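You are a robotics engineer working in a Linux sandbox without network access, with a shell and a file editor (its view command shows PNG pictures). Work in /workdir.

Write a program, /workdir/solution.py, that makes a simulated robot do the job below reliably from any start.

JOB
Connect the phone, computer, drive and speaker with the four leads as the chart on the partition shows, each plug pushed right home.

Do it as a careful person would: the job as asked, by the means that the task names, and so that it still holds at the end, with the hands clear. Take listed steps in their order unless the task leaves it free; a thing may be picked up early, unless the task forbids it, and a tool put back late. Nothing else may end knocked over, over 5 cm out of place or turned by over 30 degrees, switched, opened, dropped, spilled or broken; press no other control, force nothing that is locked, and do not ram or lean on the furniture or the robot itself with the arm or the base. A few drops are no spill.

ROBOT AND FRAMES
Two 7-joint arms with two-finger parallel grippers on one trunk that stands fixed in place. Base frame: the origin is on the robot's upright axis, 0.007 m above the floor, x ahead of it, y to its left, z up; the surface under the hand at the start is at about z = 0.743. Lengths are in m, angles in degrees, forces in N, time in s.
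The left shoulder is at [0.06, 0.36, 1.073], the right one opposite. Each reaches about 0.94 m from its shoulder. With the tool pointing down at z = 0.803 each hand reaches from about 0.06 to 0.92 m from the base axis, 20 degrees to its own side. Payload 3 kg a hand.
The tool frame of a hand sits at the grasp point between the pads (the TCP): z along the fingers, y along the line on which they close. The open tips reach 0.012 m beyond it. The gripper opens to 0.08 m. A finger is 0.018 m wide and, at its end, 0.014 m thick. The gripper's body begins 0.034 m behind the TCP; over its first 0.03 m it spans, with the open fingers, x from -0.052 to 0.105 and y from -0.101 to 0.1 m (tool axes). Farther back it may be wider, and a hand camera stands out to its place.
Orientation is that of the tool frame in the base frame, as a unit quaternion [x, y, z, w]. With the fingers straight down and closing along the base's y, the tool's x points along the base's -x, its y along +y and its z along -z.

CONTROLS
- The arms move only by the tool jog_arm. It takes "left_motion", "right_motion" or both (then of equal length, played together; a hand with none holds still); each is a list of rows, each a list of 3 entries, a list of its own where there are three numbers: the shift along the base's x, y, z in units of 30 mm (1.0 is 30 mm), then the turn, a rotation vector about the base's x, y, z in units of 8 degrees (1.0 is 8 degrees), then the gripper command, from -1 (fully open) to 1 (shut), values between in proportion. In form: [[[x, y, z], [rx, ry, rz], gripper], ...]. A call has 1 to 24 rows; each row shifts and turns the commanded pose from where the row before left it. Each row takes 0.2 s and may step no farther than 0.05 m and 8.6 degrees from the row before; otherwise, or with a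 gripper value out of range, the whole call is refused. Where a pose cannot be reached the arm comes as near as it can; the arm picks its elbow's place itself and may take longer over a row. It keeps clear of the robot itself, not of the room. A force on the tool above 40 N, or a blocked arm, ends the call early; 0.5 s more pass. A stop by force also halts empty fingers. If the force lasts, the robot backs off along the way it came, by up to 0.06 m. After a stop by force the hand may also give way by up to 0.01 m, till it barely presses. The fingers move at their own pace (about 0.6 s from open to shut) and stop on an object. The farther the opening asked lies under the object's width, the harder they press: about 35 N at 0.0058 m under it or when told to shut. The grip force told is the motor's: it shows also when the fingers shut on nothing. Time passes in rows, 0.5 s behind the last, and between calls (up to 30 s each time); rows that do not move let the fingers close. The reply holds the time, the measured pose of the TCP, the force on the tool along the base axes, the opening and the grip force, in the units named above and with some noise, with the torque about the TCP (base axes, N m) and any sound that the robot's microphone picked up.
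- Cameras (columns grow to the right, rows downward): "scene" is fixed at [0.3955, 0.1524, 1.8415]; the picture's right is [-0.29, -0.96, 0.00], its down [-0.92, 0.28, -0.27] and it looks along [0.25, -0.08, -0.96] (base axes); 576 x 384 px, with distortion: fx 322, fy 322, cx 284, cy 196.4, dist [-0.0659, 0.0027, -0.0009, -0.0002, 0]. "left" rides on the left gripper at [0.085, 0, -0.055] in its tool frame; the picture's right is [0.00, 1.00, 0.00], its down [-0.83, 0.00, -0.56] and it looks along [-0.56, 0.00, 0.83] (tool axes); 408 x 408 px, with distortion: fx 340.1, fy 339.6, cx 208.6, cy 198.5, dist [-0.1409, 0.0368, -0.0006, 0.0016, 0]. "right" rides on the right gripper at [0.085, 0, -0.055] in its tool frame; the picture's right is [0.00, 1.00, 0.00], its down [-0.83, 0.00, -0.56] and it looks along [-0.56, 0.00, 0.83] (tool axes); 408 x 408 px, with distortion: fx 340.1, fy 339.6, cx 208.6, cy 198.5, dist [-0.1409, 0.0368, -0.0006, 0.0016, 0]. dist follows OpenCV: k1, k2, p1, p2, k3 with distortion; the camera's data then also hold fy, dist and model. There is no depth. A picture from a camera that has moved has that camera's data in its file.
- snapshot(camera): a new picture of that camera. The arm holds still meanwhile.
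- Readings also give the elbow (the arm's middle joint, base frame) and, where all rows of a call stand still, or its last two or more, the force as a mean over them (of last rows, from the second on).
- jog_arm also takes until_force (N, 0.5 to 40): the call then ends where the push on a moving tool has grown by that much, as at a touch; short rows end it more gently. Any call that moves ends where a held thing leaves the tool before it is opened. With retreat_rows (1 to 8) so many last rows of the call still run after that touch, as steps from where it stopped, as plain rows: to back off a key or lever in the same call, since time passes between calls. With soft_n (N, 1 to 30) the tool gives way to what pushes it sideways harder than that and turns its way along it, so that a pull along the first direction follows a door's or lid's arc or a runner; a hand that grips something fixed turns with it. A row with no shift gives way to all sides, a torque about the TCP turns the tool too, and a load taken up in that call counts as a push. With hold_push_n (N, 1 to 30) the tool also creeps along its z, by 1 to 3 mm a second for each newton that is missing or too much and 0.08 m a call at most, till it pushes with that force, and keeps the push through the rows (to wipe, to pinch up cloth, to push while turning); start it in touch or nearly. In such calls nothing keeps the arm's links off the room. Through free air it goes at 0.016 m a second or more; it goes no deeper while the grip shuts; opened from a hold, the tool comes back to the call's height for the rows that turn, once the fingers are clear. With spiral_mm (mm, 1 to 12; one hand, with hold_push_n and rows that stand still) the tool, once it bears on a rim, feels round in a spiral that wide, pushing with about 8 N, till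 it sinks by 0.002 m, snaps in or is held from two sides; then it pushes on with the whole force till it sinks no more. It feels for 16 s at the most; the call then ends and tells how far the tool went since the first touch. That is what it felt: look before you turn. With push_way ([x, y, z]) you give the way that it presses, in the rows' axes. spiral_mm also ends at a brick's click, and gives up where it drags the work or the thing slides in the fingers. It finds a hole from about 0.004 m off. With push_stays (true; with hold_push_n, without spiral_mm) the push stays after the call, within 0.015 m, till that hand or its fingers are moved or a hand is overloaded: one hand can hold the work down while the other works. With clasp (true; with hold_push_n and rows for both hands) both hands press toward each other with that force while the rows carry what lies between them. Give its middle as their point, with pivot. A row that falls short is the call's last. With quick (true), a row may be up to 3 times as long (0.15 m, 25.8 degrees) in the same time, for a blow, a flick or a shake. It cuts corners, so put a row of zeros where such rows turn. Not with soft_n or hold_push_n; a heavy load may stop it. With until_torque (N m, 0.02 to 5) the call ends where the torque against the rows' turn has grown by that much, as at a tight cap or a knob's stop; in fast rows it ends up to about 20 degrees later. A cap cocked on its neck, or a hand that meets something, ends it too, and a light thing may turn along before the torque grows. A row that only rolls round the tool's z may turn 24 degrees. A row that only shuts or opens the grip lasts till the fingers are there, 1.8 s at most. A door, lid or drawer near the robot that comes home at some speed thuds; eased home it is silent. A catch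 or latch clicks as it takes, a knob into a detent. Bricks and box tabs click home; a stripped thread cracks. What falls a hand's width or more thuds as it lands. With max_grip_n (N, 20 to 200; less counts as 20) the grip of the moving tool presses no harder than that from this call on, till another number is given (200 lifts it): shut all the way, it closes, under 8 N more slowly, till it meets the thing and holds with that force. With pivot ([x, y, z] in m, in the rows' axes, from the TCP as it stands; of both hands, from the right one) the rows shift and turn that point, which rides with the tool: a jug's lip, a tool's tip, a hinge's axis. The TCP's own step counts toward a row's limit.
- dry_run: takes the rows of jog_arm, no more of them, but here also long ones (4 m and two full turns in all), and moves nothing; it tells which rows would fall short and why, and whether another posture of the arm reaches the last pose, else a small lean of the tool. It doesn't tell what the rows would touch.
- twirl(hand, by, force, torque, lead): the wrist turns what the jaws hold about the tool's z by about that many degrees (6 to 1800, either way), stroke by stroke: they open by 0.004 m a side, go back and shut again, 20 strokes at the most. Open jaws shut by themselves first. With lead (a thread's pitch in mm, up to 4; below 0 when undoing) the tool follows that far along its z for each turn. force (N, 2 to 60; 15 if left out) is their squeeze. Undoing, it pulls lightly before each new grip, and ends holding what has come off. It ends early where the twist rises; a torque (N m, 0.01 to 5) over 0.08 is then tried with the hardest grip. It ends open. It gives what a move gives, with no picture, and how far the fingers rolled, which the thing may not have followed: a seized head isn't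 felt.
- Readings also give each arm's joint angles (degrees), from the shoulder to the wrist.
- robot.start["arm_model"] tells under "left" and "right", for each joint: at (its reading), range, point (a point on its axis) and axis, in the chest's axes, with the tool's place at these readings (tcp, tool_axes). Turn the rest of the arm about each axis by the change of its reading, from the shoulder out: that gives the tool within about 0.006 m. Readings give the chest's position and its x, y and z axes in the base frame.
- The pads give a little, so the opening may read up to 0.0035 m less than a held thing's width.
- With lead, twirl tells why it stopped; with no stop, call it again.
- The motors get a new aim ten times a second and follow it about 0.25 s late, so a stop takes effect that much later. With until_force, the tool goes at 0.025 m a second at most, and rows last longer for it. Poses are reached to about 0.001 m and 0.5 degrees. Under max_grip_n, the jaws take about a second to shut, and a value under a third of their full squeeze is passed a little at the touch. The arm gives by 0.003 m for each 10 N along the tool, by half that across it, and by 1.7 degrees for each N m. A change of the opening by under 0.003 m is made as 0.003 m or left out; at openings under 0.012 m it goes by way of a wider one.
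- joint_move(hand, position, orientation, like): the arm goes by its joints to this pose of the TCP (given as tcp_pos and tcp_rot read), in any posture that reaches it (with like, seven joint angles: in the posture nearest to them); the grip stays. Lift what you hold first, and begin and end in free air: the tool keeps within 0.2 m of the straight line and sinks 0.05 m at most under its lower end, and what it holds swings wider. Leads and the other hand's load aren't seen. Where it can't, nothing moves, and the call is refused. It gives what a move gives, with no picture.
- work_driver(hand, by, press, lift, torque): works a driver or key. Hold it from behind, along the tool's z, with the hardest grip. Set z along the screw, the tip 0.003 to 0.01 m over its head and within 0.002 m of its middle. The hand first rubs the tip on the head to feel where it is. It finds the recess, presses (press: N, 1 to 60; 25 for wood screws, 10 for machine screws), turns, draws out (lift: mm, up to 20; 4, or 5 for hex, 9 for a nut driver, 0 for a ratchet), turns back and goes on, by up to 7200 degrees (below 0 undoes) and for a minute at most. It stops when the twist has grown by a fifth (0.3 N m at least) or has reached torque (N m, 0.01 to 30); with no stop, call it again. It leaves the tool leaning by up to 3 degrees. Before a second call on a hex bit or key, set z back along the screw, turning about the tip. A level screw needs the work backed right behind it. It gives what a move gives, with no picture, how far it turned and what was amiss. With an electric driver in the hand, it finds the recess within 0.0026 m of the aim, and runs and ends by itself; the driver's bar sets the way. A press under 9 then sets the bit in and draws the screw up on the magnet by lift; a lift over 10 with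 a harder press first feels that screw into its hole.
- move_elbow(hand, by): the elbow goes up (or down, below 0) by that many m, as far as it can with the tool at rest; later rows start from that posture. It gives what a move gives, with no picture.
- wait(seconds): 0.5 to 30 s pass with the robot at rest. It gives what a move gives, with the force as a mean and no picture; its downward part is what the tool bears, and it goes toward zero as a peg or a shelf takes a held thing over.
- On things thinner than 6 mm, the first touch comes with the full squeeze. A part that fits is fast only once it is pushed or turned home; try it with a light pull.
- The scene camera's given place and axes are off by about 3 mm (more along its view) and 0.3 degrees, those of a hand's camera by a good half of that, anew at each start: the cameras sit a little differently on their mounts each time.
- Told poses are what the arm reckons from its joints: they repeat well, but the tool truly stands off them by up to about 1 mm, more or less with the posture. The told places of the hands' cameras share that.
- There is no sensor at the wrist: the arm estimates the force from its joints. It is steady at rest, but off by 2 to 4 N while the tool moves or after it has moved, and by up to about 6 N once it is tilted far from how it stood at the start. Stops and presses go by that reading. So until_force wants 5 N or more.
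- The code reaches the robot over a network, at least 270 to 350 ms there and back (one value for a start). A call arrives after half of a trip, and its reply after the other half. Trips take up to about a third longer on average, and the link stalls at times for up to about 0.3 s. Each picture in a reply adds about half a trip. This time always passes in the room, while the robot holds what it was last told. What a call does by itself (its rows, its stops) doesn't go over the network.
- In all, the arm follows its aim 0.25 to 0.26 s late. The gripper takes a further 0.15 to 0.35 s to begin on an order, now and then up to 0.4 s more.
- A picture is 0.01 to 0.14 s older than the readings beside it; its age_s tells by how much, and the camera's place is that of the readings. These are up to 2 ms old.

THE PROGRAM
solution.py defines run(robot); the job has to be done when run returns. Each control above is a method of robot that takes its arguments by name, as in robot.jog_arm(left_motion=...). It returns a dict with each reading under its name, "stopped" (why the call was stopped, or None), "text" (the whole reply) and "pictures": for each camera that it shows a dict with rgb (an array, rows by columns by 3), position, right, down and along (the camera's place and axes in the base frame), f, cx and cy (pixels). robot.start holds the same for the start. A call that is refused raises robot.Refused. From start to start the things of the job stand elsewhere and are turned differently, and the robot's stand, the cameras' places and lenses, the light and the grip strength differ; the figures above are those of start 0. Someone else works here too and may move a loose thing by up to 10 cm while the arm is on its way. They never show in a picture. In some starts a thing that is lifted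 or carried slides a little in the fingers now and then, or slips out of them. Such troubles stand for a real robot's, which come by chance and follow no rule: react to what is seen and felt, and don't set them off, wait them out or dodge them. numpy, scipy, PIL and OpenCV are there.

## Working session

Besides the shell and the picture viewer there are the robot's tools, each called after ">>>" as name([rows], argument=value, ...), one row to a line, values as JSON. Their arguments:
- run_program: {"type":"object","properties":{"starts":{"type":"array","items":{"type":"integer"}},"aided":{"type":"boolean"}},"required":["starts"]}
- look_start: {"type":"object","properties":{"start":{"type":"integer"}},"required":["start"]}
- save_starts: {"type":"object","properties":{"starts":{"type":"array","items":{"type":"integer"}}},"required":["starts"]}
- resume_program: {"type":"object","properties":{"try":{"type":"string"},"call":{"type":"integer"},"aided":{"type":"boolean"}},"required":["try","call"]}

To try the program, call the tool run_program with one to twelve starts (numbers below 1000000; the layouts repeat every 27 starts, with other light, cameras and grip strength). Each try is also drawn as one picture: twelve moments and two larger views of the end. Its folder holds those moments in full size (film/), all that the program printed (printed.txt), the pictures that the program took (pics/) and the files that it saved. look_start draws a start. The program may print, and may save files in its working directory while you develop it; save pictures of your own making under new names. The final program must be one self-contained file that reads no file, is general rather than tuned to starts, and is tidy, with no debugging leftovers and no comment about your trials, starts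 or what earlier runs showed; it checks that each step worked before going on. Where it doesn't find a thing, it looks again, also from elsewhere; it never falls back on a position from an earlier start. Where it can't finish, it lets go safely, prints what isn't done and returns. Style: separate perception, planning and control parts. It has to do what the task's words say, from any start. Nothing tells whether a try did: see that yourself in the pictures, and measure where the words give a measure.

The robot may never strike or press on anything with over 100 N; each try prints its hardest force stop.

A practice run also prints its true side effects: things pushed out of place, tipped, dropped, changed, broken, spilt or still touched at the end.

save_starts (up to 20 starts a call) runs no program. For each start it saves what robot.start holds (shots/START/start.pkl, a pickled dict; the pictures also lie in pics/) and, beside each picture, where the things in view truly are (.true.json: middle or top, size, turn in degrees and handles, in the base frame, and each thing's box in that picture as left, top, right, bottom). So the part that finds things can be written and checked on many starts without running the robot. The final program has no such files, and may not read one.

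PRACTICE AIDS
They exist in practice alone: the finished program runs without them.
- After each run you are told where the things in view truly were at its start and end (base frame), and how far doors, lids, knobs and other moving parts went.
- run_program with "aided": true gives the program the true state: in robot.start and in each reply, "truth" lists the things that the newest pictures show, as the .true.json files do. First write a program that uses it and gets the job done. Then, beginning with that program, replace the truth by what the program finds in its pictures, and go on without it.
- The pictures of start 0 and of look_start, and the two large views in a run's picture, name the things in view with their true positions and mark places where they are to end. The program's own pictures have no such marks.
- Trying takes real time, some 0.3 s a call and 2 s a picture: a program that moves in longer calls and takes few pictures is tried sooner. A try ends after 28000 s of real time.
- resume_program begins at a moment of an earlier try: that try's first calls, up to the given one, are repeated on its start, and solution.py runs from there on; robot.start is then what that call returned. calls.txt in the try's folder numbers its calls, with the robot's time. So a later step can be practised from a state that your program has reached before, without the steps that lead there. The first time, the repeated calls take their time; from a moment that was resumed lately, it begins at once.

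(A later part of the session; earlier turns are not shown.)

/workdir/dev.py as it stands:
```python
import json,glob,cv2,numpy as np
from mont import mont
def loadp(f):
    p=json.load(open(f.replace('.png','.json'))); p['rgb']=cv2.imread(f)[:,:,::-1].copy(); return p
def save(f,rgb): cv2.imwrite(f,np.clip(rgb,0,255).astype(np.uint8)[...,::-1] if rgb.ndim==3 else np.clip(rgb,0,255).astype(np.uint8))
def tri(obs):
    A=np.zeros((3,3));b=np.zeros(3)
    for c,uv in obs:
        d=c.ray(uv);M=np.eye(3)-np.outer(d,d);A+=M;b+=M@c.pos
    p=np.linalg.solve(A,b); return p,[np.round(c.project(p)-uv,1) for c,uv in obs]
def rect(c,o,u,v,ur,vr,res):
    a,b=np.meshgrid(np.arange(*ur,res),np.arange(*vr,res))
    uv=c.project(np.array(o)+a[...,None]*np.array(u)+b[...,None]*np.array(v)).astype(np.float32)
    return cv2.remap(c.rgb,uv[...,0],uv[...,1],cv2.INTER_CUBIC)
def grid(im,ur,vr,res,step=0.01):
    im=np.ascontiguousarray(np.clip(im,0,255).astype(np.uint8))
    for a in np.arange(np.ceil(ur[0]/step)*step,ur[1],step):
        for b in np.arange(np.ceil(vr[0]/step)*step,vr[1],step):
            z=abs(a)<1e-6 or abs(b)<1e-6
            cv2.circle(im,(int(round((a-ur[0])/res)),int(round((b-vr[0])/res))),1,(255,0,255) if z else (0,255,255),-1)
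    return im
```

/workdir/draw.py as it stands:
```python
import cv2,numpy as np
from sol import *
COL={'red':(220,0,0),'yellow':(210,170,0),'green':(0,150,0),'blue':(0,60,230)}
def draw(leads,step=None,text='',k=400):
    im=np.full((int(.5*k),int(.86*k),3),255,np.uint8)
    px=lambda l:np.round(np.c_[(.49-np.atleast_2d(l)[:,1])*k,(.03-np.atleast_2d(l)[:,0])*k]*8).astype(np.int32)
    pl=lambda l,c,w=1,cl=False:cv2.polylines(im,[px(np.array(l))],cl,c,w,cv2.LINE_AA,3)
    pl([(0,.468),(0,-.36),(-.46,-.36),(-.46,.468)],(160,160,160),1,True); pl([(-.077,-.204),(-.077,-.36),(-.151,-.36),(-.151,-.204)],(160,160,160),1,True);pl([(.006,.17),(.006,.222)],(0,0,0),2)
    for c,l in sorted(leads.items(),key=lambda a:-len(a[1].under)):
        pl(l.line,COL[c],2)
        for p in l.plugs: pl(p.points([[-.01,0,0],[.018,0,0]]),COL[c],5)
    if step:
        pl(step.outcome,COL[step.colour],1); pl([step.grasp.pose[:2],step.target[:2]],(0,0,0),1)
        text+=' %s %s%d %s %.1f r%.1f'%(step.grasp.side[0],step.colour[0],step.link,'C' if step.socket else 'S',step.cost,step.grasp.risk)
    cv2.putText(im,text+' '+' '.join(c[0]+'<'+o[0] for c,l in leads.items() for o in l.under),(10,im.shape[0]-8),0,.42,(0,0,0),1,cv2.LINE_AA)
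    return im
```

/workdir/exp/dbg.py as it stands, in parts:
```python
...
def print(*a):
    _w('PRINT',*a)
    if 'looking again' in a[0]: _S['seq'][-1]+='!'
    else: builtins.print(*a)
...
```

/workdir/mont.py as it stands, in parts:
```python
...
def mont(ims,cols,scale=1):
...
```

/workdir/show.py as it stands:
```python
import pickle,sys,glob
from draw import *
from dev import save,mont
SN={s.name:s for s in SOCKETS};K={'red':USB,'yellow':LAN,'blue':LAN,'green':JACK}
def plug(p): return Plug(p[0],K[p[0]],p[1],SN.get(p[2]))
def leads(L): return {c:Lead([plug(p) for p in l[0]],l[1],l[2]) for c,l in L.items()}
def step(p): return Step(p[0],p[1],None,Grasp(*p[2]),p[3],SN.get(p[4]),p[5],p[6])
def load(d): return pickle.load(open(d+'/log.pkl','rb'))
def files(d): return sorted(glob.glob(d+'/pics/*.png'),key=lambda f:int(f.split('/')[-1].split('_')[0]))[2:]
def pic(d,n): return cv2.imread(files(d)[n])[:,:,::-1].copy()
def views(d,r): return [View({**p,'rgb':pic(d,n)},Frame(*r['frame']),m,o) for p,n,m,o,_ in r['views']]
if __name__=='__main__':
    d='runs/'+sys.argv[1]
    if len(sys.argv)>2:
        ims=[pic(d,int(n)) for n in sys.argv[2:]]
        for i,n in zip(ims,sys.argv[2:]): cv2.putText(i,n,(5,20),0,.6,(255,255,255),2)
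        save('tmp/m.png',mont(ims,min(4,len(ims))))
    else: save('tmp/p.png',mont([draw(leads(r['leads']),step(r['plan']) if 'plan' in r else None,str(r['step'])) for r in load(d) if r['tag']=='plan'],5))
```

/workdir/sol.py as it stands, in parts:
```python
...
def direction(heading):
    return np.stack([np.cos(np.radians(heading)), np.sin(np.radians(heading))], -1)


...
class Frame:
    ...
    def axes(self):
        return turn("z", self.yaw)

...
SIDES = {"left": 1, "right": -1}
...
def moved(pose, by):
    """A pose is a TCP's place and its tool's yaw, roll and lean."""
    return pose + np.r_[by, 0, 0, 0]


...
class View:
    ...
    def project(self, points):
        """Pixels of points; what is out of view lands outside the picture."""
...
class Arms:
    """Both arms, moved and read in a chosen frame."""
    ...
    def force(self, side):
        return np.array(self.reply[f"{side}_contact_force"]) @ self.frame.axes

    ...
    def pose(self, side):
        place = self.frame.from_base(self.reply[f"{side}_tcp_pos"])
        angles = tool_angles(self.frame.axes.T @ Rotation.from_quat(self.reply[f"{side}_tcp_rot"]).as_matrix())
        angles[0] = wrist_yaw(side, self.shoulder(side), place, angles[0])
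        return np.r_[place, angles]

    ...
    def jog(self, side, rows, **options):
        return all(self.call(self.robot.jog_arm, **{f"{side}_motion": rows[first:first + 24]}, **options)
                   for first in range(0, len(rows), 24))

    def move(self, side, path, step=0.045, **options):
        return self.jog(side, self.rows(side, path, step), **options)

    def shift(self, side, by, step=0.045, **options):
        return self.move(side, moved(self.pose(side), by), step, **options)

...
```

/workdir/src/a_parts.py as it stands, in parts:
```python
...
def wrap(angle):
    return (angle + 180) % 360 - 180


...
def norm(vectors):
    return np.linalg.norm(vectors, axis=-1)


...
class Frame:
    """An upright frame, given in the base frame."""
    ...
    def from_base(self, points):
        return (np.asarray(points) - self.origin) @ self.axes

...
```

View /workdir/runs/013_start114/film.png

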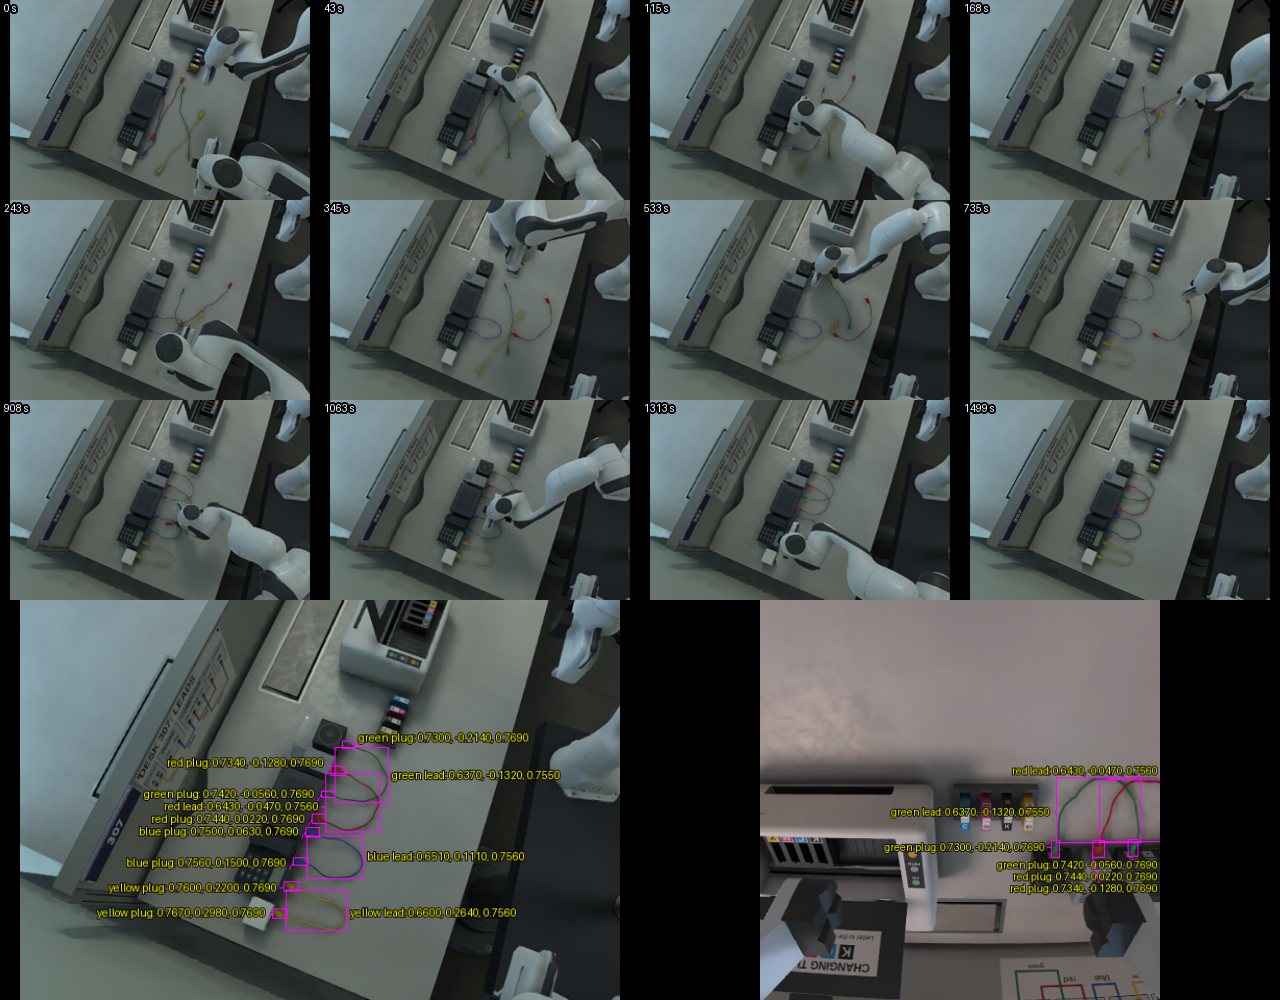

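```bash
cd /workdir && f(){ sed "s/[{}']//g" | cut -c1-150; }; grep -A12 -- "-> phone LAN" runs/013_start114/log.txt | f | head -9; grep -A2 "press" runs/013_start114/log.txt | grep push | f; echo; for s in 108 112 113 114 116 120; do echo == $s; awk '/^#/{buf=""} {buf=buf"\n"$0} /didn.t go in/{print buf}' runs/013_start$s/log.txt | grep -v "down\|PRINT\|^$\|located" | f | awk '/probe/{printf "%s ",$3; next} {print}'; done
```

```text
#10 t=556 [58, 59, 60, 61] left yellow15 -> phone LAN grasp [-234.   81.   13. -108.    0.   10.] risk 0.03 cost 4.24
  located [62, 63] [-236.2   75.5    6.  -107.3    0.    -0. ] ERR [ 1.1  1.2 -0.2] 1.0 tilt 90
  down [-0.2 -0.   1.5] True J [ 11.  37.  20. 123.  -6.  20. -78.] elbow 0.30
  hold [64] [  1.5  -9.3 -10.1] seen [ -0.3   0.6 -16.6   0.8] 0.93 w 0.0128 ERR [3.  0.8 7.3] 0.4 tilt 101
  socket  off: [0.0, 1.4, 1.3], match: 937.1
  probe  depth: 1.9, y: 0.0, z: 0.0, at: [-0.2, 0.5] [-0.6  2.9  1.1]  True
  probe  depth: 2.9, y: 0.0, z: 1.8, at: [-0.1, 2.2] [-0.9 -0.3  1.2]  True
  probe  depth: 1.8, y: 0.0, z: -1.8, at: [0.4, -2.6] [-1.4  1.  -0.3]  True
  probe  depth: 2.4, y: 1.8, z: 0.0, at: [2.1, -0.1] [-0.7  1.6  0. ]  True
  push  short: 6.9 [-4.4  1.3  1.2]  True
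  push  short: 4.7 [-5.9  1.5  0.4]  True
  push  short: 6.7 [-3.2  3.4  2.7]  True
  push  short: 3.6 [-5.3  2.1  2.6]  True
  push  short: 4.3 [-3.   3.5  0.3]  True
  push  short: 2.0 [-6.2  2.6  3. ]  True
  push  short: 3.8 [1.3 2.3 0.2]  True
  push  short: 1.5 [-4.1  3.5  2.9]  True
  push  short: 2.5 [-1.1  1.1  1.1]  True
  push  short: 1.2 [-4.9  1.2  2.5]  True
  push  short: 2.6 [-1.4  3.1  1.6]  True
  push  short: 1.1 [-4.2  3.4  1.4]  True
  push  short: 2.1 [-1.4  3.7  2.2]  True
  push  short: 0.4 [-4.6  3.5  1.2]  True
  push  short: 1.7 [0.3 3.9 1.6]  True
  push  short: -0.2 [-1.   3.2  0.2]  True
  push  short: 1.7 [1.  1.9 2.8]  True
  push  short: -0.5 [-1.   0.9  1.8]  True

== 108
#2 t=112 [10, 11] left red15 -> drive USB grasp [ -87. -176.   17.  -78.    7.   10.] risk 0.16 cost 11.08
  hold [14] [  0.5 -12.5 -10.1] seen [  3.    0.8 -14.3 -10.1] 0.85 w 0.0163 ERR [ 0.3 -0.6  0.6] 0.6 tilt 90
  socket  off: [0.0, 1.8, 0.7], match: 722.1
3.7,   push  short: 5.2 [-3.9  2.2 -2.1]  True
  push  short: 4.4 [-5.5  2.9  0.9]  True
== 112
#7 t=320 [30, 31] right red15 -> drive USB grasp [-71. -98.  15. -46.   4.  10.] risk 0.04 cost 8.18
  hold [34] [  1.6 -10.6  -9.7] seen [  5.3  -0.5 -13.  -10.4] 0.64 w 0.0161 ERR [ 0.1 -0.2 -0.1] 0.4 tilt 90
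  socket  off: [0.0, 0.3, 0.2], match: 658.8
2.3, 2.4, 0.2, 2.5, -0.0, 0.0, -0.0, 0.0, 0.1, == 113
#2 t=120 [13, 14] left red0 -> drive USB grasp [ -47. -120.   18.  -87.   10.   10.] risk 0.30 cost 9.42
  hold [17] [  0.9 -12.9 -10.1] seen [  5.8   0.3 -16.2  -9.7] 0.74 w 0.0163 ERR [-1.8  1.1 -0.2] 1.5 tilt 90
  socket  off: [0.0, 2.1, -1.3], match: 707.0
-2.2, -2.5, -1.0, -2.5, -2.6, -2.4, -2.7, -2.3, -2.2, #3 t=227 [18, 19] left red15 -> drive USB grasp [-78. -77.  13. -26.   0.  10.] risk 0.00 cost 10.29
  hold [22] [ 1.3 -8.2 -9.6] seen [  5.    0.5 -10.4 -10.8] 0.85 w 0.0163 ERR [-1.4  1.   0.2] -0.8 tilt 90
  socket  off: [0.0, 2.1, -1.2], match: 624.0
1.4, 0.8, -1.5, 2.3, -1.7, -1.8, -1.6, -1.7, -2.0, == 114
#13 t=783 [79, 80] right red15 -> computer USB grasp [-274.  173.   13.  116.    0.   10.] risk 0.00 cost 1.21
  hold [83] [  1.4  -7.8 -10.1] seen [  5.   -0.8 -10.4 -10.3] 0.84 w 0.0163 ERR [-1.6  0.4  0.3] -0.6 tilt 90
  socket  off: [0.0, -0.4, -0.9], match: 896.6
2.4, 2.5, -1.8, -1.6, 2.1, -1.6, -1.5, -1.6, -1.6, #16 t=968 [90, 91] right red15 -> computer USB grasp [-243.  107.   13.   68.    0.   10.] risk 0.00 cost 1.16
  hold [94] [  1.7  -8.  -10. ] seen [  4.4  -0.8 -11.   -7.1] 0.92 w 0.016 ERR [-1.1 -0.7  0.2] 0.0 tilt 94
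  socket  off: [0.0, -0.6, -1.2], match: 895.9
1.2, 2.6, -1.6, -1.5, 2.7, -1.5, -1.7, -1.8, -1.7, == 116
#1 t=59 [7, 8] left red15 -> drive USB grasp [-105. -112.   15.  -24.   -4.   10.] risk 0.07 cost 12.55
  hold [11] [  0.3  -9.  -10.4] seen [  2.4   0.3 -10.6 -12.6] 0.69 w 0.0164 ERR [-1.   0.2 -0.2] 0.3 tilt 86
  socket  off: [0.0, 2.0, -1.7], match: 680.3
0.9, 1.4, -1.3, -1.1, -1.6, -1.3, -1.5, -1.2, -1.3, == 120
#1 t=63 [7, 8] left red0 -> drive USB grasp [-64. -23.  17. -61.   7.  10.] risk 0.13 cost 11.23
  hold [11] [  0.8 -12.3 -10.4] seen [  4.1   1.1 -14.3 -12. ] 0.85 w 0.0164 ERR [-0.8  0.2 -0.7] 0.5 tilt 88
  socket  off: [0.0, 1.6, -0.3], match: 707.5
1.5, 0.4, -0.2, 2.3, -0.3, -0.2, -0.2, -0.3, -0.1, 
```

```bash
cd /workdir && f(){ sed "s/[{}']//g" | cut -c1-150; }; grep -A16 -- "-> phone LAN" runs/013_start114/log.txt | f | sed -n 10,17p; python3 - <<'E'
from show import *
np.set_printoptions(suppress=True,precision=1,linewidth=200)
L=load('runs/013_start114')
last=None
for r in L:
    if 'views' in r and r['step']>=10:
        F=Frame(*r['frame'])
        for t in r['views'][-1][4] or []:
            if t['name']=='yellow plug' and abs(F.from_base(t['centre'])[1]-.276)<.01:
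                s=str((F.from_base(t['centre'])*1000,t['yaw'],t['tilt'],t['foot_top_z']))
                if s!=last: print(r['tag'],r['views'][-1][1],s); last=s
print({t['name']:t['size'] for r in L if 'views' in r for t in r['views'][0][4] or [] if 'plug' in t['name']})
import glob
D={}
for d in sorted(glob.glob('runs/013_start*')):
    L=load(d)
    for i,r in enumerate(L):
        if r['tag']=='hold':
            pr=[x for x in L[i:] if x['tag']=='probe' and x['step']==r['step']]
            pu=[x for x in L[i:] if x['tag']=='push' and x['step']==r['step']]
            if pu: D.setdefault(r['plug'][0],[]).append('%s|%s'%(','.join('%.1f'%(x['depth']*1e3) for x in pr),','.join('%.1f'%(x['short']*1e3) for x in pu)))
for c in D: print(c,'  '.join(D[c]))
E
python3 show.py 013_start114 64 103 118 83
```

```text
  probe  depth: 2.3, y: -1.8, z: 0.0, at: [-2.1, 0.1] [-1.   3.8  0.2]  True
  probe  depth: 4.9, y: 0.0, z: 3.6, at: [0.5, 3.6] [-2.   2.7 -0.2]  True
  push  short: 1.3 [-2.   2.2  0.2]  True
  push  short: -5.2 [-26.4   5.2   6.3]  False
  tuck  was: [  0.1   6.9  24.6 102.6   4.2  84.3  28.6], now: [10.9, 6.5, 13.2, 102.6, 5.4, 84.4, 27.7]
  survey [65, 66] only [yellow, green, blue]
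#11 t=660 [65, 66, 67, 68] right green15 -> computer OUT grasp [-303.   46.   13.  105.    0.   10.] risk 0.00 cost 3.21
  located [69, 70] [-304.8   49.8    5.   104.8    0.    -0. ] ERR [-0.3 -0.5 -0.2] -0.9 tilt 90
hold 64 (array([-57.1, 275.7,  19.2]), -95.0, 101, [0.75, 0.772])
survey 66 (array([-24.1, 276.4,  25.2]), -93.0, 95, [0.758, 0.775])
survey 109 (array([-21. , 275.6,  25.2]), -93.0, 94, [0.759, 0.775])
survey 111 (array([-20. , 275.7,  26.2]), -92.0, 92, [0.761, 0.775])
survey 113 (array([-19.1, 276.8,  26.2]), -94.0, 92, [0.761, 0.775])
inspect 116 (array([-18. , 275.9,  26.2]), -94.0, 92, [0.761, 0.775])
inspect 121 (array([-18. , 275.9,  26.2]), -93.0, 92, [0.761, 0.775])
inspect 126 (array([-17.1, 277. ,  26.2]), -96.0, 91, [0.761, 0.775])
inspect 136 (array([-16.1, 277. ,  27.2]), -96.0, 88, [0.762, 0.776])
{'yellow plug': [0.014, 0.012, 0.051], 'green plug': [0.01, 0.01, 0.052], 'blue plug': [0.014, 0.012, 0.051], 'red plug': [0.017, 0.01, 0.047]}
red 3.7|5.2,4.4  5.0|-0.4  2.6,1.5,3.3|-1.0  4.0|2.9,-1.5  4.2|3.1,-0.8  5.2|-0.5  5.8|-0.0  5.5|-0.2  2.7,4.0|2.9,-1.0  3.3|1.3  3.8|-0.4  4.2|0.5  5.1|-0.4  2.9,3.2|5.7,-3.3  4.2|0.6  -1.1,1.6,-1.0,3.2|5.7,-2.3  4.1|-0.3  3.9|2.1,-3.2  3.5|1.0  4.1|4.9,0.3  0.8,4.5|2.2,-0.6
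yellow 8.6|-0.5  8.6|-0.3  10.1|-0.5  10.1|-0.9  8.9|3.4,-0.2  8.4|-1.0  11.3|-0.6  8.8|-0.3  8.8|-0.8  7.8|0.1  8.2|0.2  1.9,2.9,1.8,2.4,2.3,4.9|1.3,-5.2  13.4|-0.5  10.6|-0.5  10.2|-0.5  8.8|-0.3  9.5|-0.5  12.7|-0.5  8.7|-0.2  9.0|-0.8
green 10.5|1.4,-3.6  11.0|1.4,-4.1  13.4|-1.0  9.8|1.8,-5.0  14.5|-0.5  13.7|-1.0  8.7|0.0  11.0|-1.4  13.5|0.3  12.5|-0.7  10.3|-1.1  9.9|-0.6  9.2|-0.6  10.3|-0.5  13.4|0.5  13.6|-0.9  8.9|4.0,-3.9  9.9|-0.8  9.9|-0.3  10.4|-0.9
blue 12.8|-1.3  10.1|-1.6  9.7|-0.7  8.9|-1.0  9.1|-1.3  8.6|-0.4  12.1|0.9  9.4|-0.7  9.5|0.4  10.4|0.1  11.1|1.7,-4.5  2.7,3.4|3.4,-2.6  7.9|0.3  9.1|-0.7  8.6|0.2  8.9|-0.4  8.4|0.6  8.8|0.6  9.0|0.3  8.8|-0.8
```

View /workdir/tmp/m.png

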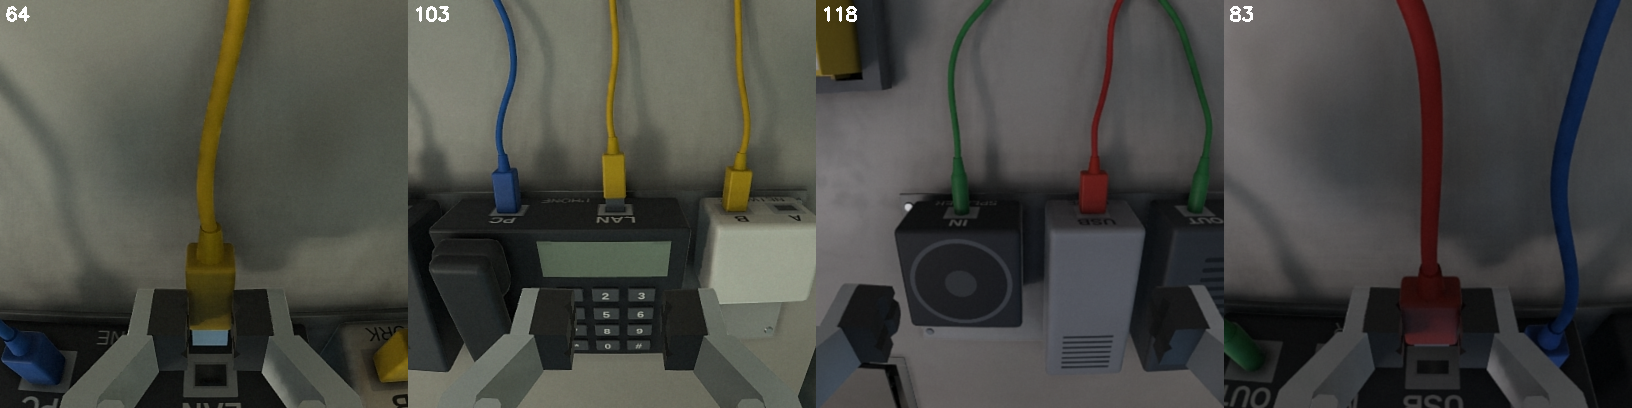

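```bash
cd /workdir && cat > t_hold.py <<'E'
import sys,glob
from show import *
np.set_printoptions(suppress=True,precision=1,linewidth=200)
D={}
for d in sorted(sum((glob.glob(f'runs/{a}_start*') for a in sys.argv[1:]),[])):
    L=load(d)
    for i,r in enumerate(L):
        if r['tag']!='hold': continue
        F=Frame(*r['frame']); c=r['plug'][0]
        def tr(rec,near):
            T=[t for v in rec['views'] for t in v[4] or [] if t['name']==c+' plug']
            t=min(T,key=lambda t:norm(F.from_base(t['centre'])-near)); return F.from_base(t['centre']),wrap(t['yaw']+90-F.yaw),t['tilt']
        p,yaw,tilt=tr(r,r['plug'][1][:3])
        plan=[q for q in L[:i] if q['tag']=='plan'][-1]['plan']; S=SN[plan[4]]
        ins=[q for q in L if q['tag']=='inspect' and q['name']==S.name]
        if not ins: continue
        q=tr(ins[-1],np.array([-.014,S.y,.027]))[0]-[-.014,S.y,.027]
        true=np.r_[(p-q-r['plug'][1][:3])*1e3,tilt-90]      # true plug against expected, both relative to the true seat
        seen=(r['seen']-r['hold'])[[0,1,2,5]]*[1e3,1e3,1e3,1]
        n=len([x for x in L[i:] if x['tag']=='probe' and x['step']==r['step']])
        so=L[i+1].get('off',np.zeros(3))*1e3
        if abs(true[[0,2]]).max()>2.9 or abs(true[3])>3 or r['overlap']<.5: print(d[-3:],r['views'][0][1],c,'roll %d'%plan[2][1][4],'true',true,'seen',seen,'%.2f'%r['overlap'],n)
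        else: D.setdefault(c,[]).append(np.r_[true,seen,r['overlap'],so[1]-1.4*seen[1]+true[1],so[2]])
for c,a in D.items(): a=np.array(a); print(c,len(a),'\n mean',a.mean(0),'\n sd  ',a.std(0),'\n min ',a.min(0),'\n max ',a.max(0))
a=np.vstack(list(D.values())); print('corr z',np.corrcoef(a[:,2],a[:,-1])[0,1])
E
python3 t_hold.py 013; for s in runs/013_start*; do awk '/^#|press/{if(p&&!s&&!pr)print FILENAME,l; p=0;s=0;pr=/press/} /push/{p=1;l=$0} /snap/{s=1}' $s/log.txt; done; grep -h -B1 -A1 "'short': -5.0\|'short': -4.5" runs/013_start113/log.txt | cut -c1-120; grep -h "survey" runs/013_start{108,109,114,117,120}/log.txt | sed "s/[]',[]//g;s/survey//;s/only//" | tr '\n' ';'
```

```text
108 59 green roll 0 true [-2.3  0.1  0.6  4. ] seen [ 0.5 -1.1  0.3  1.9] 0.79 1
111 62 yellow roll 0 true [-0.2 -0.6  0.4  4. ] seen [ 1.3  1.2 -1.5  2.7] 0.92 1
112 53 blue roll 0 true [-0.8 -0.7  0.7 -4. ] seen [ 0.7  0.3 -0.5  0.8] 0.89 1
114 64 yellow roll 0 true [ 0.6 -1.8 -7.5 11. ] seen [-1.8  0.6 -7.3 10.9] 0.93 6
114 83 red roll 0 true [ 3.1 -0.8 -0.5  0. ] seen [ 3.6 -0.8 -2.6 -0.2] 0.84 9
114 94 red roll 0 true [ 2.7  0.3 -0.4  4. ] seen [ 2.7 -0.8 -3.   2.8] 0.92 9
116 11 red roll -4 true [ 1.3 -1.5  1.5 -4. ] seen [ 2.   0.3 -1.6 -2.3] 0.69 9
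116 23 red roll 0 true [ 1.1 -1.1  2.6 -6. ] seen [ 0.8  0.3 -0.9 -1.7] 0.39 4
117 17 yellow roll 0 true [-0.1 -0.2  2.4 -5. ] seen [-2.1  0.3  1.4  1.6] 0.40 1
red 24 
 mean [ 0.2 -0.7  0.2 -0.2  2.6 -0.1 -1.8 -0.5  0.9  0.1  0. ] 
 sd   [0.8 0.8 0.5 0.6 1.  0.9 0.8 0.9 0.1 0.6 0.7] 
 min  [-1.6 -2.7 -0.8 -2.   1.  -1.4 -3.4 -1.6  0.6 -1.3 -1.3] 
 max  [1.8 0.5 1.3 1.  4.9 1.1 0.1 1.2 0.9 1.2 1.8]
yellow 17 
 mean [-0.6 -0.6  0.3 -0.1  0.8  0.7 -0.5 -0.8  0.9 -0.1 -0.5] 
 sd   [0.6 0.7 0.6 1.2 1.2 0.2 0.9 1.8 0.1 0.5 0.5] 
 min  [-1.9 -2.  -0.7 -3.  -2.2  0.2 -1.6 -6.2  0.7 -1.3 -1.3] 
 max  [0.3 0.7 1.2 3.  2.6 1.  1.2 2.5 1.  1.2 0.9]
blue 19 
 mean [-0.1 -0.7  0.4  0.1  1.8  0.6 -0.6  2.1  0.9 -0.1 -0.3] 
 sd   [0.9 0.7 0.6 0.9 0.6 0.2 0.9 1.5 0.  0.4 0.8] 
 min  [-2.1 -1.9 -0.9 -2.   0.8  0.2 -1.6 -0.7  0.9 -0.9 -1.3] 
 max  [1.6 0.5 1.4 3.  3.1 1.2 2.1 5.4 1.  0.6 1.8]
green 19 
 mean [-0.3 -0.4  0.3  0.1  0.9 -0.8  0.3 -2.2  0.8  0.1  0.3] 
 sd   [0.9 0.6 0.5 0.2 0.7 0.5 0.5 1.1 0.  0.4 0.3] 
 min  [-2.6 -2.  -0.6  0.   0.  -1.6 -0.6 -4.7  0.7 -0.6 -0.3] 
 max  [ 1.3  0.3  1.1  1.   2.7  1.   1.5 -0.   0.9  0.8  0.8]
corr z -0.21719291349608916
runs/013_start108/log.txt   push  {'short': 4.4} [-5.5  2.9  0.9]  True
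runs/013_start109/log.txt   push  {'short': -5.0} [-23.6  -4.7   1.7]  False
runs/013_start114/log.txt   push  {'short': -5.2} [-26.4   5.2   6.3]  False
   25 26  red yellow blue;   32 33  red yellow blue;   39 40  red yellow blue;   46 47  red yellow blue;   53 54  red yellow blue;   12 13  red green blue;   17 18  red green blue;   24 25  red green blue;   31 32  red green blue;   36 37  red green blue;   41 42  red green blue;   48 49  red green blue;   54 55  red green blue;   61 62  red green blue;   67 68  red green blue;   73 74  red green blue;   80 81  red green blue;   87 88  red green blue;   16 17  yellow green blue;   26 27  yellow green blue;   32 33  yellow green blue;   38 39  yellow green blue;   44 45  yellow green blue;   51 52  yellow green blue;   58 59  yellow green blue;   65 66  yellow green blue;   72 73  yellow green blue;   51 52  red green blue;   26 27  yellow green blue;   32 33  yellow green blue;   37 38  yellow green blue;   44 45  yellow green blue;   51 52  yellow green blue;   58 59  yellow green blue;   65 66  yellow green blue;
```

```bash
cd /workdir && f(){ sed "s/[{}']//g" | cut -c1-150; }; grep -A7 -- "-> computer OUT\|-> speaker IN" runs/013_start109/log.txt | grep -v "down\|located" | f; grep -A2 "press" runs/013_start109/log.txt | grep push | f | tail -4; python3 - <<'E'
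from show import *
np.set_printoptions(suppress=True,precision=1,linewidth=200)
import glob
for d in sorted(glob.glob('runs/013_start*')):
    L=load(d); o=[]
    for r in [q for q in L if q['tag']=='inspect'][-8:]:
        F=Frame(*r['frame']); S=SN[r['name']]
        t=min([t for t in r['views'][0][4] if 'plug' in t['name']],key=lambda t:abs(F.from_base(t['centre'])[1]-S.y))
        o.append('%.1f/%.1f'%(F.from_base(t['centre'])[0]*1e3+{.013:12.5,.009:14.5,.014:12}[S.kind.nose],r['out']*1e3))
    print(d[-3:],*o)
E
grep -n -i "force" runs/013_start113/calls.txt | head -3; grep -B3 -A3 "\[-3[0-9]\.\|\[-2[0-9]\." runs/013_start113/log.txt | f | head -0
python3 - <<'E'
import sys; sys.path.insert(0,'/workdir')
from show import *
ims=[]
for d,n in (('109',100),('109',130),('108',None),('111',None)):
    d='runs/013_start'+d; L=load(d)
    r=[q for q in L if q['tag']=='inspect' and q['name']=='computer OUT']; r=r[0] if n!=130 else r[-1]
    v=views(d,r)[0]; x,y=v.project([-.012,0,.027]).astype(int)
    ims.append(cv2.resize(np.clip(v.rgb[y-45:y+45,x-45:x+45]*1.8,0,255).astype(np.uint8),None,fx=4,fy=4,interpolation=cv2.INTER_CUBIC))
save('tmp/m.png',mont(ims,4))
E
```

```text
#4 t=226 [24, 25, 26, 27] right green0 -> speaker IN grasp [-155.  -97.   13.  -57.    0.   10.] risk 0.02 cost 9.25
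  hold [30] [ 1.  -8.7 -9.9] seen [  1.9  -1.6  -9.2 -11.7] 0.79 w 0.0091 ERR [-0.3  0.9  0.5] 0.0 tilt 90
  socket  off: [0.0, -1.4, 0.2], match: 874.9
  probe  depth: 13.4, y: 0.0, z: 0.0, at: [-0.8, 0.1] [-12.4  -2.4  -0.9] snap False
  push  short: -1.0 [-3.6 -0.1 -4.5] snap True
  survey [31, 32] only [red, green, blue]
--
#9 t=486 [54, 55, 56, 57] right green15 -> computer OUT grasp [-190.  132.   13.   96.    0.   10.] risk 0.21 cost 7.27
  hold [60] [  2.   -9.1 -10.2] seen [  2.2  -1.   -9.  -13.4] 0.77 w 0.0091 ERR [0.5 0.  0.7] -0.2 tilt 90
  socket  off: [0.0, -0.3, 0.2], match: 817.0
  probe  depth: 9.8, y: 0.0, z: 0.0, at: [-0.2, -0.1] [-1.7 -0.1 -1.4]  True
  push  short: 1.8 [-1.6 -0.9 -2.6]  True
  push  short: -5.0 [-23.6  -4.7   1.7]  False
  push  short: 2.0 [-0.7  0.1  1.2]  True
  push  short: -2.2 [-4.6  1.   3.2]  True
  push  short: 0.5 [-1.3  0.4  1.4]  True
  push  short: -2.1 [-31.6   5.5   5.6]  False
108 0.2/0.0 -0.5/-0.3 0.3/0.0 0.3/0.0 1.3/0.0 1.2/0.0 1.3/0.0 1.8/0.0
109 0.7/-0.1 1.1/-0.5 0.1/-0.1 -0.1/-0.1 0.3/-0.5 -1.8/-2.3 -0.2/-0.0 0.2/-0.3
111 -0.3/-0.6 0.6/-0.6 0.0/-0.0 0.3/-0.6 0.3/-0.8 -0.4/-0.9 -0.3/-0.2 0.5/-0.0
112 0.5/0.0 0.6/0.0 -0.2/0.0 -0.1/0.0 -0.3/-0.0 0.4/-0.2 -0.7/-0.1 0.0/-0.4
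113 1.9/0.0 1.0/-0.7 0.7/-1.0 1.1/0.0 0.3/-0.0 -0.2/-0.2 0.0/0.0 -0.9/-0.9
114 -2.9/-1.0 -3.6/-2.0 -1.9/0.0 -0.9/0.0 -1.6/-0.2 0.2/0.0 0.6/0.0 1.0/0.0
115 0.9/0.0 1.4/0.0 1.1/0.0 0.3/-0.3 0.4/-0.6 0.3/-0.8 0.7/-0.3 -0.4/-0.4
116 2.1/0.0 1.9/0.0 1.3/0.0 0.7/-0.3 0.2/-0.7 -0.4/-1.6 -0.4/-0.6 -0.5/-0.9
117 1.6/0.0 0.3/-0.3 0.3/0.0 0.5/-0.4 -1.4/-1.6 -0.2/-1.2 -0.6/-0.2 -0.8/-0.7
120 0.5/-0.0 -0.0/-0.2 0.1/0.0 0.1/0.0 -0.5/-0.1 -0.3/-0.2 -0.6/-0.6 -0.1/-0.8
```

View /workdir/tmp/m.png

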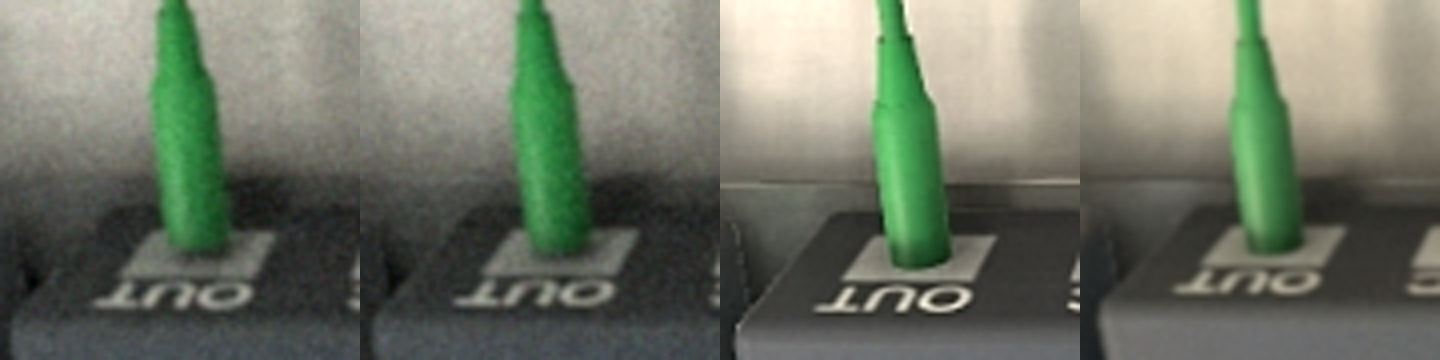

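```bash
cd /workdir && cat > callno.py <<'E'
import sys
from show import *
d='runs/'+sys.argv[1]; C=[(int(l.split()[0]),float(l.split()[1])) for l in open(d+'/calls.txt')]
for r in load(d):
    if r['step']==int(sys.argv[2]) and r['tag'] in sys.argv[3:]: print(r['tag'],min(C,key=lambda c:abs(c[1]-r['t']))[0],end='; '); F=r['frame']
print(np.round(F[0],4).tolist(),round(F[1],2))
E
python3 callno.py 013_start109 9 probe push; python3 callno.py 013_start114 10 probe push;  python3 callno.py 013_start108 2 probe push
cat > exp/w.py <<'E'

def run(robot):
    np.set_printoptions(suppress=True,precision=1,linewidth=200)
    A=Arms.__new__(Arms); A.robot=robot; A.reply=robot.start; A.grips={'left':1.,'right':1.}; A.sounds=set()
    side=min(SIDES,key=lambda s:A.reply[s+'_tcp_pos'][2]); A.shoulder=lambda s:np.array([.06,.36*SIDES[s],1.07])
    A.frame=Frame(); A.frame=Frame((0,0,0),A.pose(side)[3]); p0=A.pose(side)
    def say(t): print(t,(A.pose(side)-p0)*[1e3,1e3,1e3,1,1,1],A.force(side),A.reply[side+'_wrist_torque'],A.sounds,str(A.reply['stopped'])[:110],round(A.reply['time_s']-robot.start['time_s'],1))
    way=A.frame.axes[:,0].tolist(); still=[[0,0,0],[0,0,0],1.]
    say('start')
    for F in (16,22,28):
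        A.jog(side,[still]*5,hold_push_n=F,push_way=way); say(f'hold {F}')
        if 'snap' in A.sounds: break
        t=np.linspace(0,1,25); pts=np.c_[0*t,(0.0018*np.sin(np.pi*t))[:,None]*direction(1080*t)]
        A.jog(side,[[s,[0,0,0],1.] for s in (np.diff(pts,axis=0)@A.frame.axes.T/.03).tolist()],hold_push_n=F,push_way=way); say(f'wiggle {F}')
        if 'snap' in A.sounds: break
    A.jog(side,[still]*3); say('after')
E
cat sol.py exp/w.py > solution.py
```

```text
probe 243; push 244; push 245; [0.6867, -0.0243, 0.7421] -3.24
probe 269; probe 273; probe 277; probe 281; probe 285; probe 289; push 290; push 291; [0.7537, -0.0574, 0.7418] -4.63
probe 64; push 65; push 66; [0.6878, 0.0122, 0.7435] 2.67
```

>>> resume_program(try="013_start109", call=243)

```text
start 109: the program ran to its end; ended at 550 s after 7 calls; force stops 0; side effects: hd green a is still touched; picture: runs/014_start109/film.png
truly, at the start (base frame, m): yellow lead middle [0.517, 0.052, 0.746]; yellow plug middle [0.464, 0.218, 0.748], turned 0.0 degrees; yellow plug middle [0.484, -0.121, 0.748], turned 146.0 degrees; green lead middle [0.525, 0.091, 0.744]; green plug middle [0.529, 0.277, 0.747], turned 9.0 degrees; green plug middle [0.437, -0.068, 0.747], turned 136.0 degrees; blue lead middle [0.665, 0.183, 0.745]; blue plug middle [0.656, 0.375, 0.748], turned 1.0 degrees; blue plug middle [0.673, -0.009, 0.748], turned 178.0 degrees; red lead middle [0.625, 0.019, 0.744]; red plug middle [0.621, 0.192, 0.747], turned 37.0 degrees; red plug middle [0.546, -0.15, 0.747], turned 152.0 degrees; ink cartridge middle [0.56, -0.246, 0.773], turned -93.0 degrees; ink cartridge middle [0.555, -0.28, 0.773], turned 87.0 degrees; ink cartridge middle [0.556, -0.315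, 0.773], turned -93.0 degrees; cartridge holder middle [0.556, -0.297, 0.75], turned -93.0 degrees
truly, at the end (base frame, m): yellow lead middle [0.362, -0.04, 0.745]; yellow plug middle [0.452, 0.115, 0.748], turned -60.0 degrees; yellow plug middle [0.304, -0.22, 0.748], turned 174.0 degrees; green lead middle [0.57, -0.093, 0.755]; green plug middle [0.671, -0.023, 0.768], turned -94.0 degrees; green plug middle [0.666, -0.182, 0.769], turned -93.0 degrees; blue lead middle [0.526, 0.178, 0.751]; blue plug middle [0.472, 0.331, 0.748], turned -18.0 degrees; blue plug middle [0.681, 0.097, 0.769], turned -93.0 degrees; red lead middle [0.577, 0.031, 0.75]; red plug middle [0.584, 0.215, 0.747], turned -8.0 degrees; red plug middle [0.668, -0.095, 0.769], turned -93.0 degrees; ink cartridge middle [0.56, -0.246, 0.773], turned -93.0 degrees; ink cartridge middle [0.555, -0.28, 0.773], turned 87.0 degrees; cartridge holder middle [0.556, -0.297, 0.75], turned -93.0 degrees; ink cartridge middle [0.556, -0.315, 0.773], turned -93.0 degrees
start [0. 0. 0. 0. 0. 0.] [-1.7 -0.1 -1.4] [0.04, -0.34, 0.0] set() stopped in row 16 (right hand): the force on the tool changed by as much as was asked; the commanded pose now  0.0
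hold 16 [ 0.1  0.1  0.  -0.1  0.2 -0.1] [-16.2  -4.8   2. ] [-0.03, -0.31, -0.13] set() None 1.7
wiggle 16 [ 0.5 -0.1 -0.8 -0.1  0.2 -0.1] [-16.5  -4.9   2. ] [-0.02, -0.34, -0.11] set() None 7.3
hold 22 [ 0.8 -0.1 -0.9 -0.1  0.1 -0.2] [-22.5  -6.4   3.6] [-0.03, -0.31, -0.12] set() None 9.1
wiggle 22 [ 1.4 -0.  -1.1 -0.1  0.1 -0.5] [-21.7  -5.8   2. ] [-0.04, -0.25, -0.11] set() None 14.7
hold 28 [ 3.7  0.  -1.1 -0.1  0.1 -0.6] [-25.4  -6.5   3.2] [-0.05, -0.24, -0.1] set() None 16.5
wiggle 28 [11.5 -0.1 -1.2  0.   0.1 -0.7] [-28.5  -7.9   3. ] [0.0, -0.24, -0.03] set() None 22.1
after [11.5 -0.1 -1.2  0.   0.1 -0.7] [-28.4  -8.    3. ] [0.06, -0.22, -0.02] set() None 23.5
```

>>> resume_program(try="013_start108", call=64)

```text
start 108: the program ran to its end; ended at 177 s after 7 calls; force stops 0; side effects: hd red b is still touched; picture: runs/015_start108/film.png
truly, at the start (base frame, m): yellow lead middle [0.59, 0.187, 0.748]; yellow plug middle [0.522, 0.367, 0.749], turned 19.0 degrees; yellow plug middle [0.648, 0.004, 0.749], turned -167.0 degrees; green lead middle [0.513, 0.021, 0.746]; green plug middle [0.524, 0.213, 0.748], turned -6.0 degrees; green plug middle [0.465, -0.163, 0.748], turned 159.0 degrees; blue lead middle [0.606, 0.128, 0.748]; blue plug middle [0.64, 0.31, 0.749], turned 19.0 degrees; blue plug middle [0.572, -0.059, 0.749], turned 178.0 degrees; red lead middle [0.614, 0.031, 0.746]; red plug middle [0.622, 0.221, 0.748], turned -1.0 degrees; red plug middle [0.608, -0.159, 0.748], turned -179.0 degrees; ink cartridge middle [0.587, -0.222, 0.774], turned -87.0 degrees; ink cartridge middle [0.586, -0.256, 0.774], turned 93.0 degrees; ink cartridge middle [0.59, -0.29, 0.774], turned -87.0 degrees;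 cartridge holder middle [0.588, -0.273, 0.752], turned -87.0 degrees
truly, at the end (base frame, m): yellow lead middle [0.524, 0.182, 0.75]; yellow plug middle [0.508, 0.372, 0.749], turned -3.0 degrees; yellow plug middle [0.584, 0.001, 0.749], turned -152.0 degrees; green lead middle [0.505, 0.024, 0.748]; green plug middle [0.493, 0.213, 0.748], turned -163.0 degrees; green plug middle [0.457, -0.161, 0.748], turned -22.0 degrees; blue lead middle [0.411, 0.208, 0.749]; blue plug middle [0.567, 0.235, 0.75], turned -73.0 degrees; blue plug middle [0.419, 0.107, 0.749], turned -128.0 degrees; red lead middle [0.58, 0.032, 0.751]; red plug middle [0.62, 0.2, 0.748], turned -24.0 degrees; red plug middle [0.672, -0.06, 0.77], turned -87.0 degrees; ink cartridge middle [0.587, -0.222, 0.774], turned -87.0 degrees; ink cartridge middle [0.586, -0.256, 0.774], turned 93.0 degrees; cartridge holder middle [0.588, -0.273, 0.752], turned -87.0 degrees; ink cartridge middle [0.59, -0.29, 0.774], turned -87.0 degrees
start [0. 0. 0. 0. 0. 0.] [-2.7  1.6 -2.2] [-0.15, -0.44, 0.1] set() stopped in row 11 (left hand): the force on the tool changed by as much as was asked; the commanded pose now l 0.0
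hold 16 [ 0.1 -0.1  0.2  0.   0.2 -0.3] [-16.1   6.7   1.9] [-0.18, -0.36, 0.26] set() None 1.9
wiggle 16 [ 0.3 -0.3  0.2  0.1  0.3 -0.3] [-16.    6.3   1.8] [-0.13, -0.37, 0.28] set() None 7.5
hold 22 [ 0.4 -0.3  0.2  0.1  0.3 -0.6] [-22.1   9.    4. ] [-0.12, -0.32, 0.29] set() None 9.4
wiggle 22 [ 0.8 -0.4  0.1  0.1  0.3 -0.6] [-21.6   6.7   4.2] [-0.02, -0.16, 0.31] set() None 15.1
hold 28 [ 0.9 -0.4  0.2  0.2  0.6 -0.8] [-28.2   9.7   6. ] [-0.03, -0.13, 0.33] set() None 16.9
wiggle 28 [ 1.2 -0.6  0.   0.3  0.6 -0.8] [-28.    9.3   6.2] [0.04, -0.09, 0.39] set() None 22.5
after [ 1.2 -0.6  0.   0.2  0.6 -0.8] [-28.    9.3   6.3] [0.03, -0.1, 0.37] set() None 24.2
```

>>> resume_program(try="013_start114", call=289)

```text
start 114: the program ran to its end; ended at 656 s after 7 calls; force stops 0; side effects: hd yellow b is still touched; picture: runs/016_start114/film.png
truly, at the start (base frame, m): yellow lead middle [0.57, 0.157, 0.745]; yellow plug middle [0.641, 0.334, 0.748], turned -27.0 degrees; yellow plug middle [0.507, -0.025, 0.748], turned 168.0 degrees; green lead middle [0.585, 0.04, 0.746]; green plug middle [0.511, 0.216, 0.747], turned 16.0 degrees; green plug middle [0.643, -0.138, 0.747], turned 179.0 degrees; blue lead middle [0.724, 0.093, 0.745]; blue plug middle [0.746, 0.278, 0.748], turned -24.0 degrees; blue plug middle [0.737, -0.098, 0.748], turned -178.0 degrees; red lead middle [0.697, -0.007, 0.745]; red plug middle [0.727, 0.181, 0.747], turned -10.0 degrees; red plug middle [0.667, -0.195, 0.747], turned 171.0 degrees; ink cartridge middle [0.624, -0.275, 0.775], turned -94.0 degrees; ink cartridge middle [0.618, -0.31, 0.775], turned 86.0 degrees; ink cartridge middle [0.618, -0.347, 0.775], turned -94.0 degrees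; cartridge holder middle [0.618, -0.328, 0.751], turned -94.0 degrees
truly, at the end (base frame, m): yellow lead middle [0.658, 0.266, 0.753]; yellow plug middle [0.767, 0.297, 0.769], turned -95.0 degrees; yellow plug middle [0.756, 0.22, 0.767], turned -94.0 degrees; green lead middle [0.566, -0.128, 0.751]; green plug middle [0.453, 0.019, 0.747], turned 11.0 degrees; green plug middle [0.73, -0.214, 0.769], turned -94.0 degrees; blue lead middle [0.651, 0.11, 0.756]; blue plug middle [0.756, 0.149, 0.769], turned -94.0 degrees; blue plug middle [0.75, 0.063, 0.769], turned -94.0 degrees; red lead middle [0.381, 0.01, 0.744]; red plug middle [0.509, 0.095, 0.747], turned -101.0 degrees; red plug middle [0.383, -0.151, 0.747], turned -138.0 degrees
start [0. 0. 0. 0. 0. 0.] [-2.   2.8 -0.2] [-0.3, -0.12, -0.05] set() stopped in row 11 (left hand): the force on the tool changed by as much as was asked; the commanded pose now l 0.0
hold 16 [ 0.1 -0.1 -0.1  0.1 -0.2  0. ] [-13.8   4.4   4.1] [-0.19, -0.09, -0.07] set() None 1.8
wiggle 16 [ 1.8  0.  -0.6  0.1 -0.2 -0.1] [-16.7   3.8   5.1] [-0.28, -0.01, -0.07] set() None 7.4
hold 22 [ 4.1  0.  -0.7  0.1 -0.2 -0.1] [-16.9   3.6   5.9] [-0.36, 0.06, -0.02] set() None 9.2
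wiggle 22 [ 8.7 -0.  -0.5  0.2 -0.1 -0.3] [-20.    5.5   6.8] [-0.28, 0.23, -0.13] set() None 14.8
hold 28 [ 9.2  0.  -0.4  0.2 -0.2 -0.7] [-26.9   6.2   8.6] [-0.26, 0.25, -0.15] set() None 16.6
wiggle 28 [10.4  0.2  0.   0.1 -0.1 -0.6] [-27.4   4.9   9.8] [-0.29, 0.25, -0.13] set() None 22.1
after [10.5  0.2  0.   0.1 -0.1 -0.6] [-27.1   4.8   9.8] [-0.22, 0.25, -0.16] set() None 23.5
```

```bash
cd /workdir && head -9 exp/w.py > exp/w0.py && cp exp/w0.py exp/w.py && cat >> exp/w.py <<'E'
    A.shift(side,(.005,0,0),.001); say('x5')
    for i in range(5):
        f=A.force(side); c=np.r_[(f[0]+19)*.0002,f[1:]*.0004]
        A.shift(side,c,.001); say('by %s'%(c*1e3))
        if 'snap' in A.sounds: break
    for y,z in ((0,0),(0,1),(0,-1),(1,0),(-1,0),(0,2)):
        A.sounds.clear()
        A.shift(side,(-.016,0,0),.002,until_force=35)
        for x in (-.019,-.016): A.move(side,moved(p0,(x,y/1e3,z/1e3)),.004)
        A.shift(side,(.026,0,0),.0012,until_force=18); A.reply['stopped']=bool(A.reply['stopped']); say(f'try {y} {z}')
E
cat sol.py exp/w.py > solution.py
```

```text
(no output)
```

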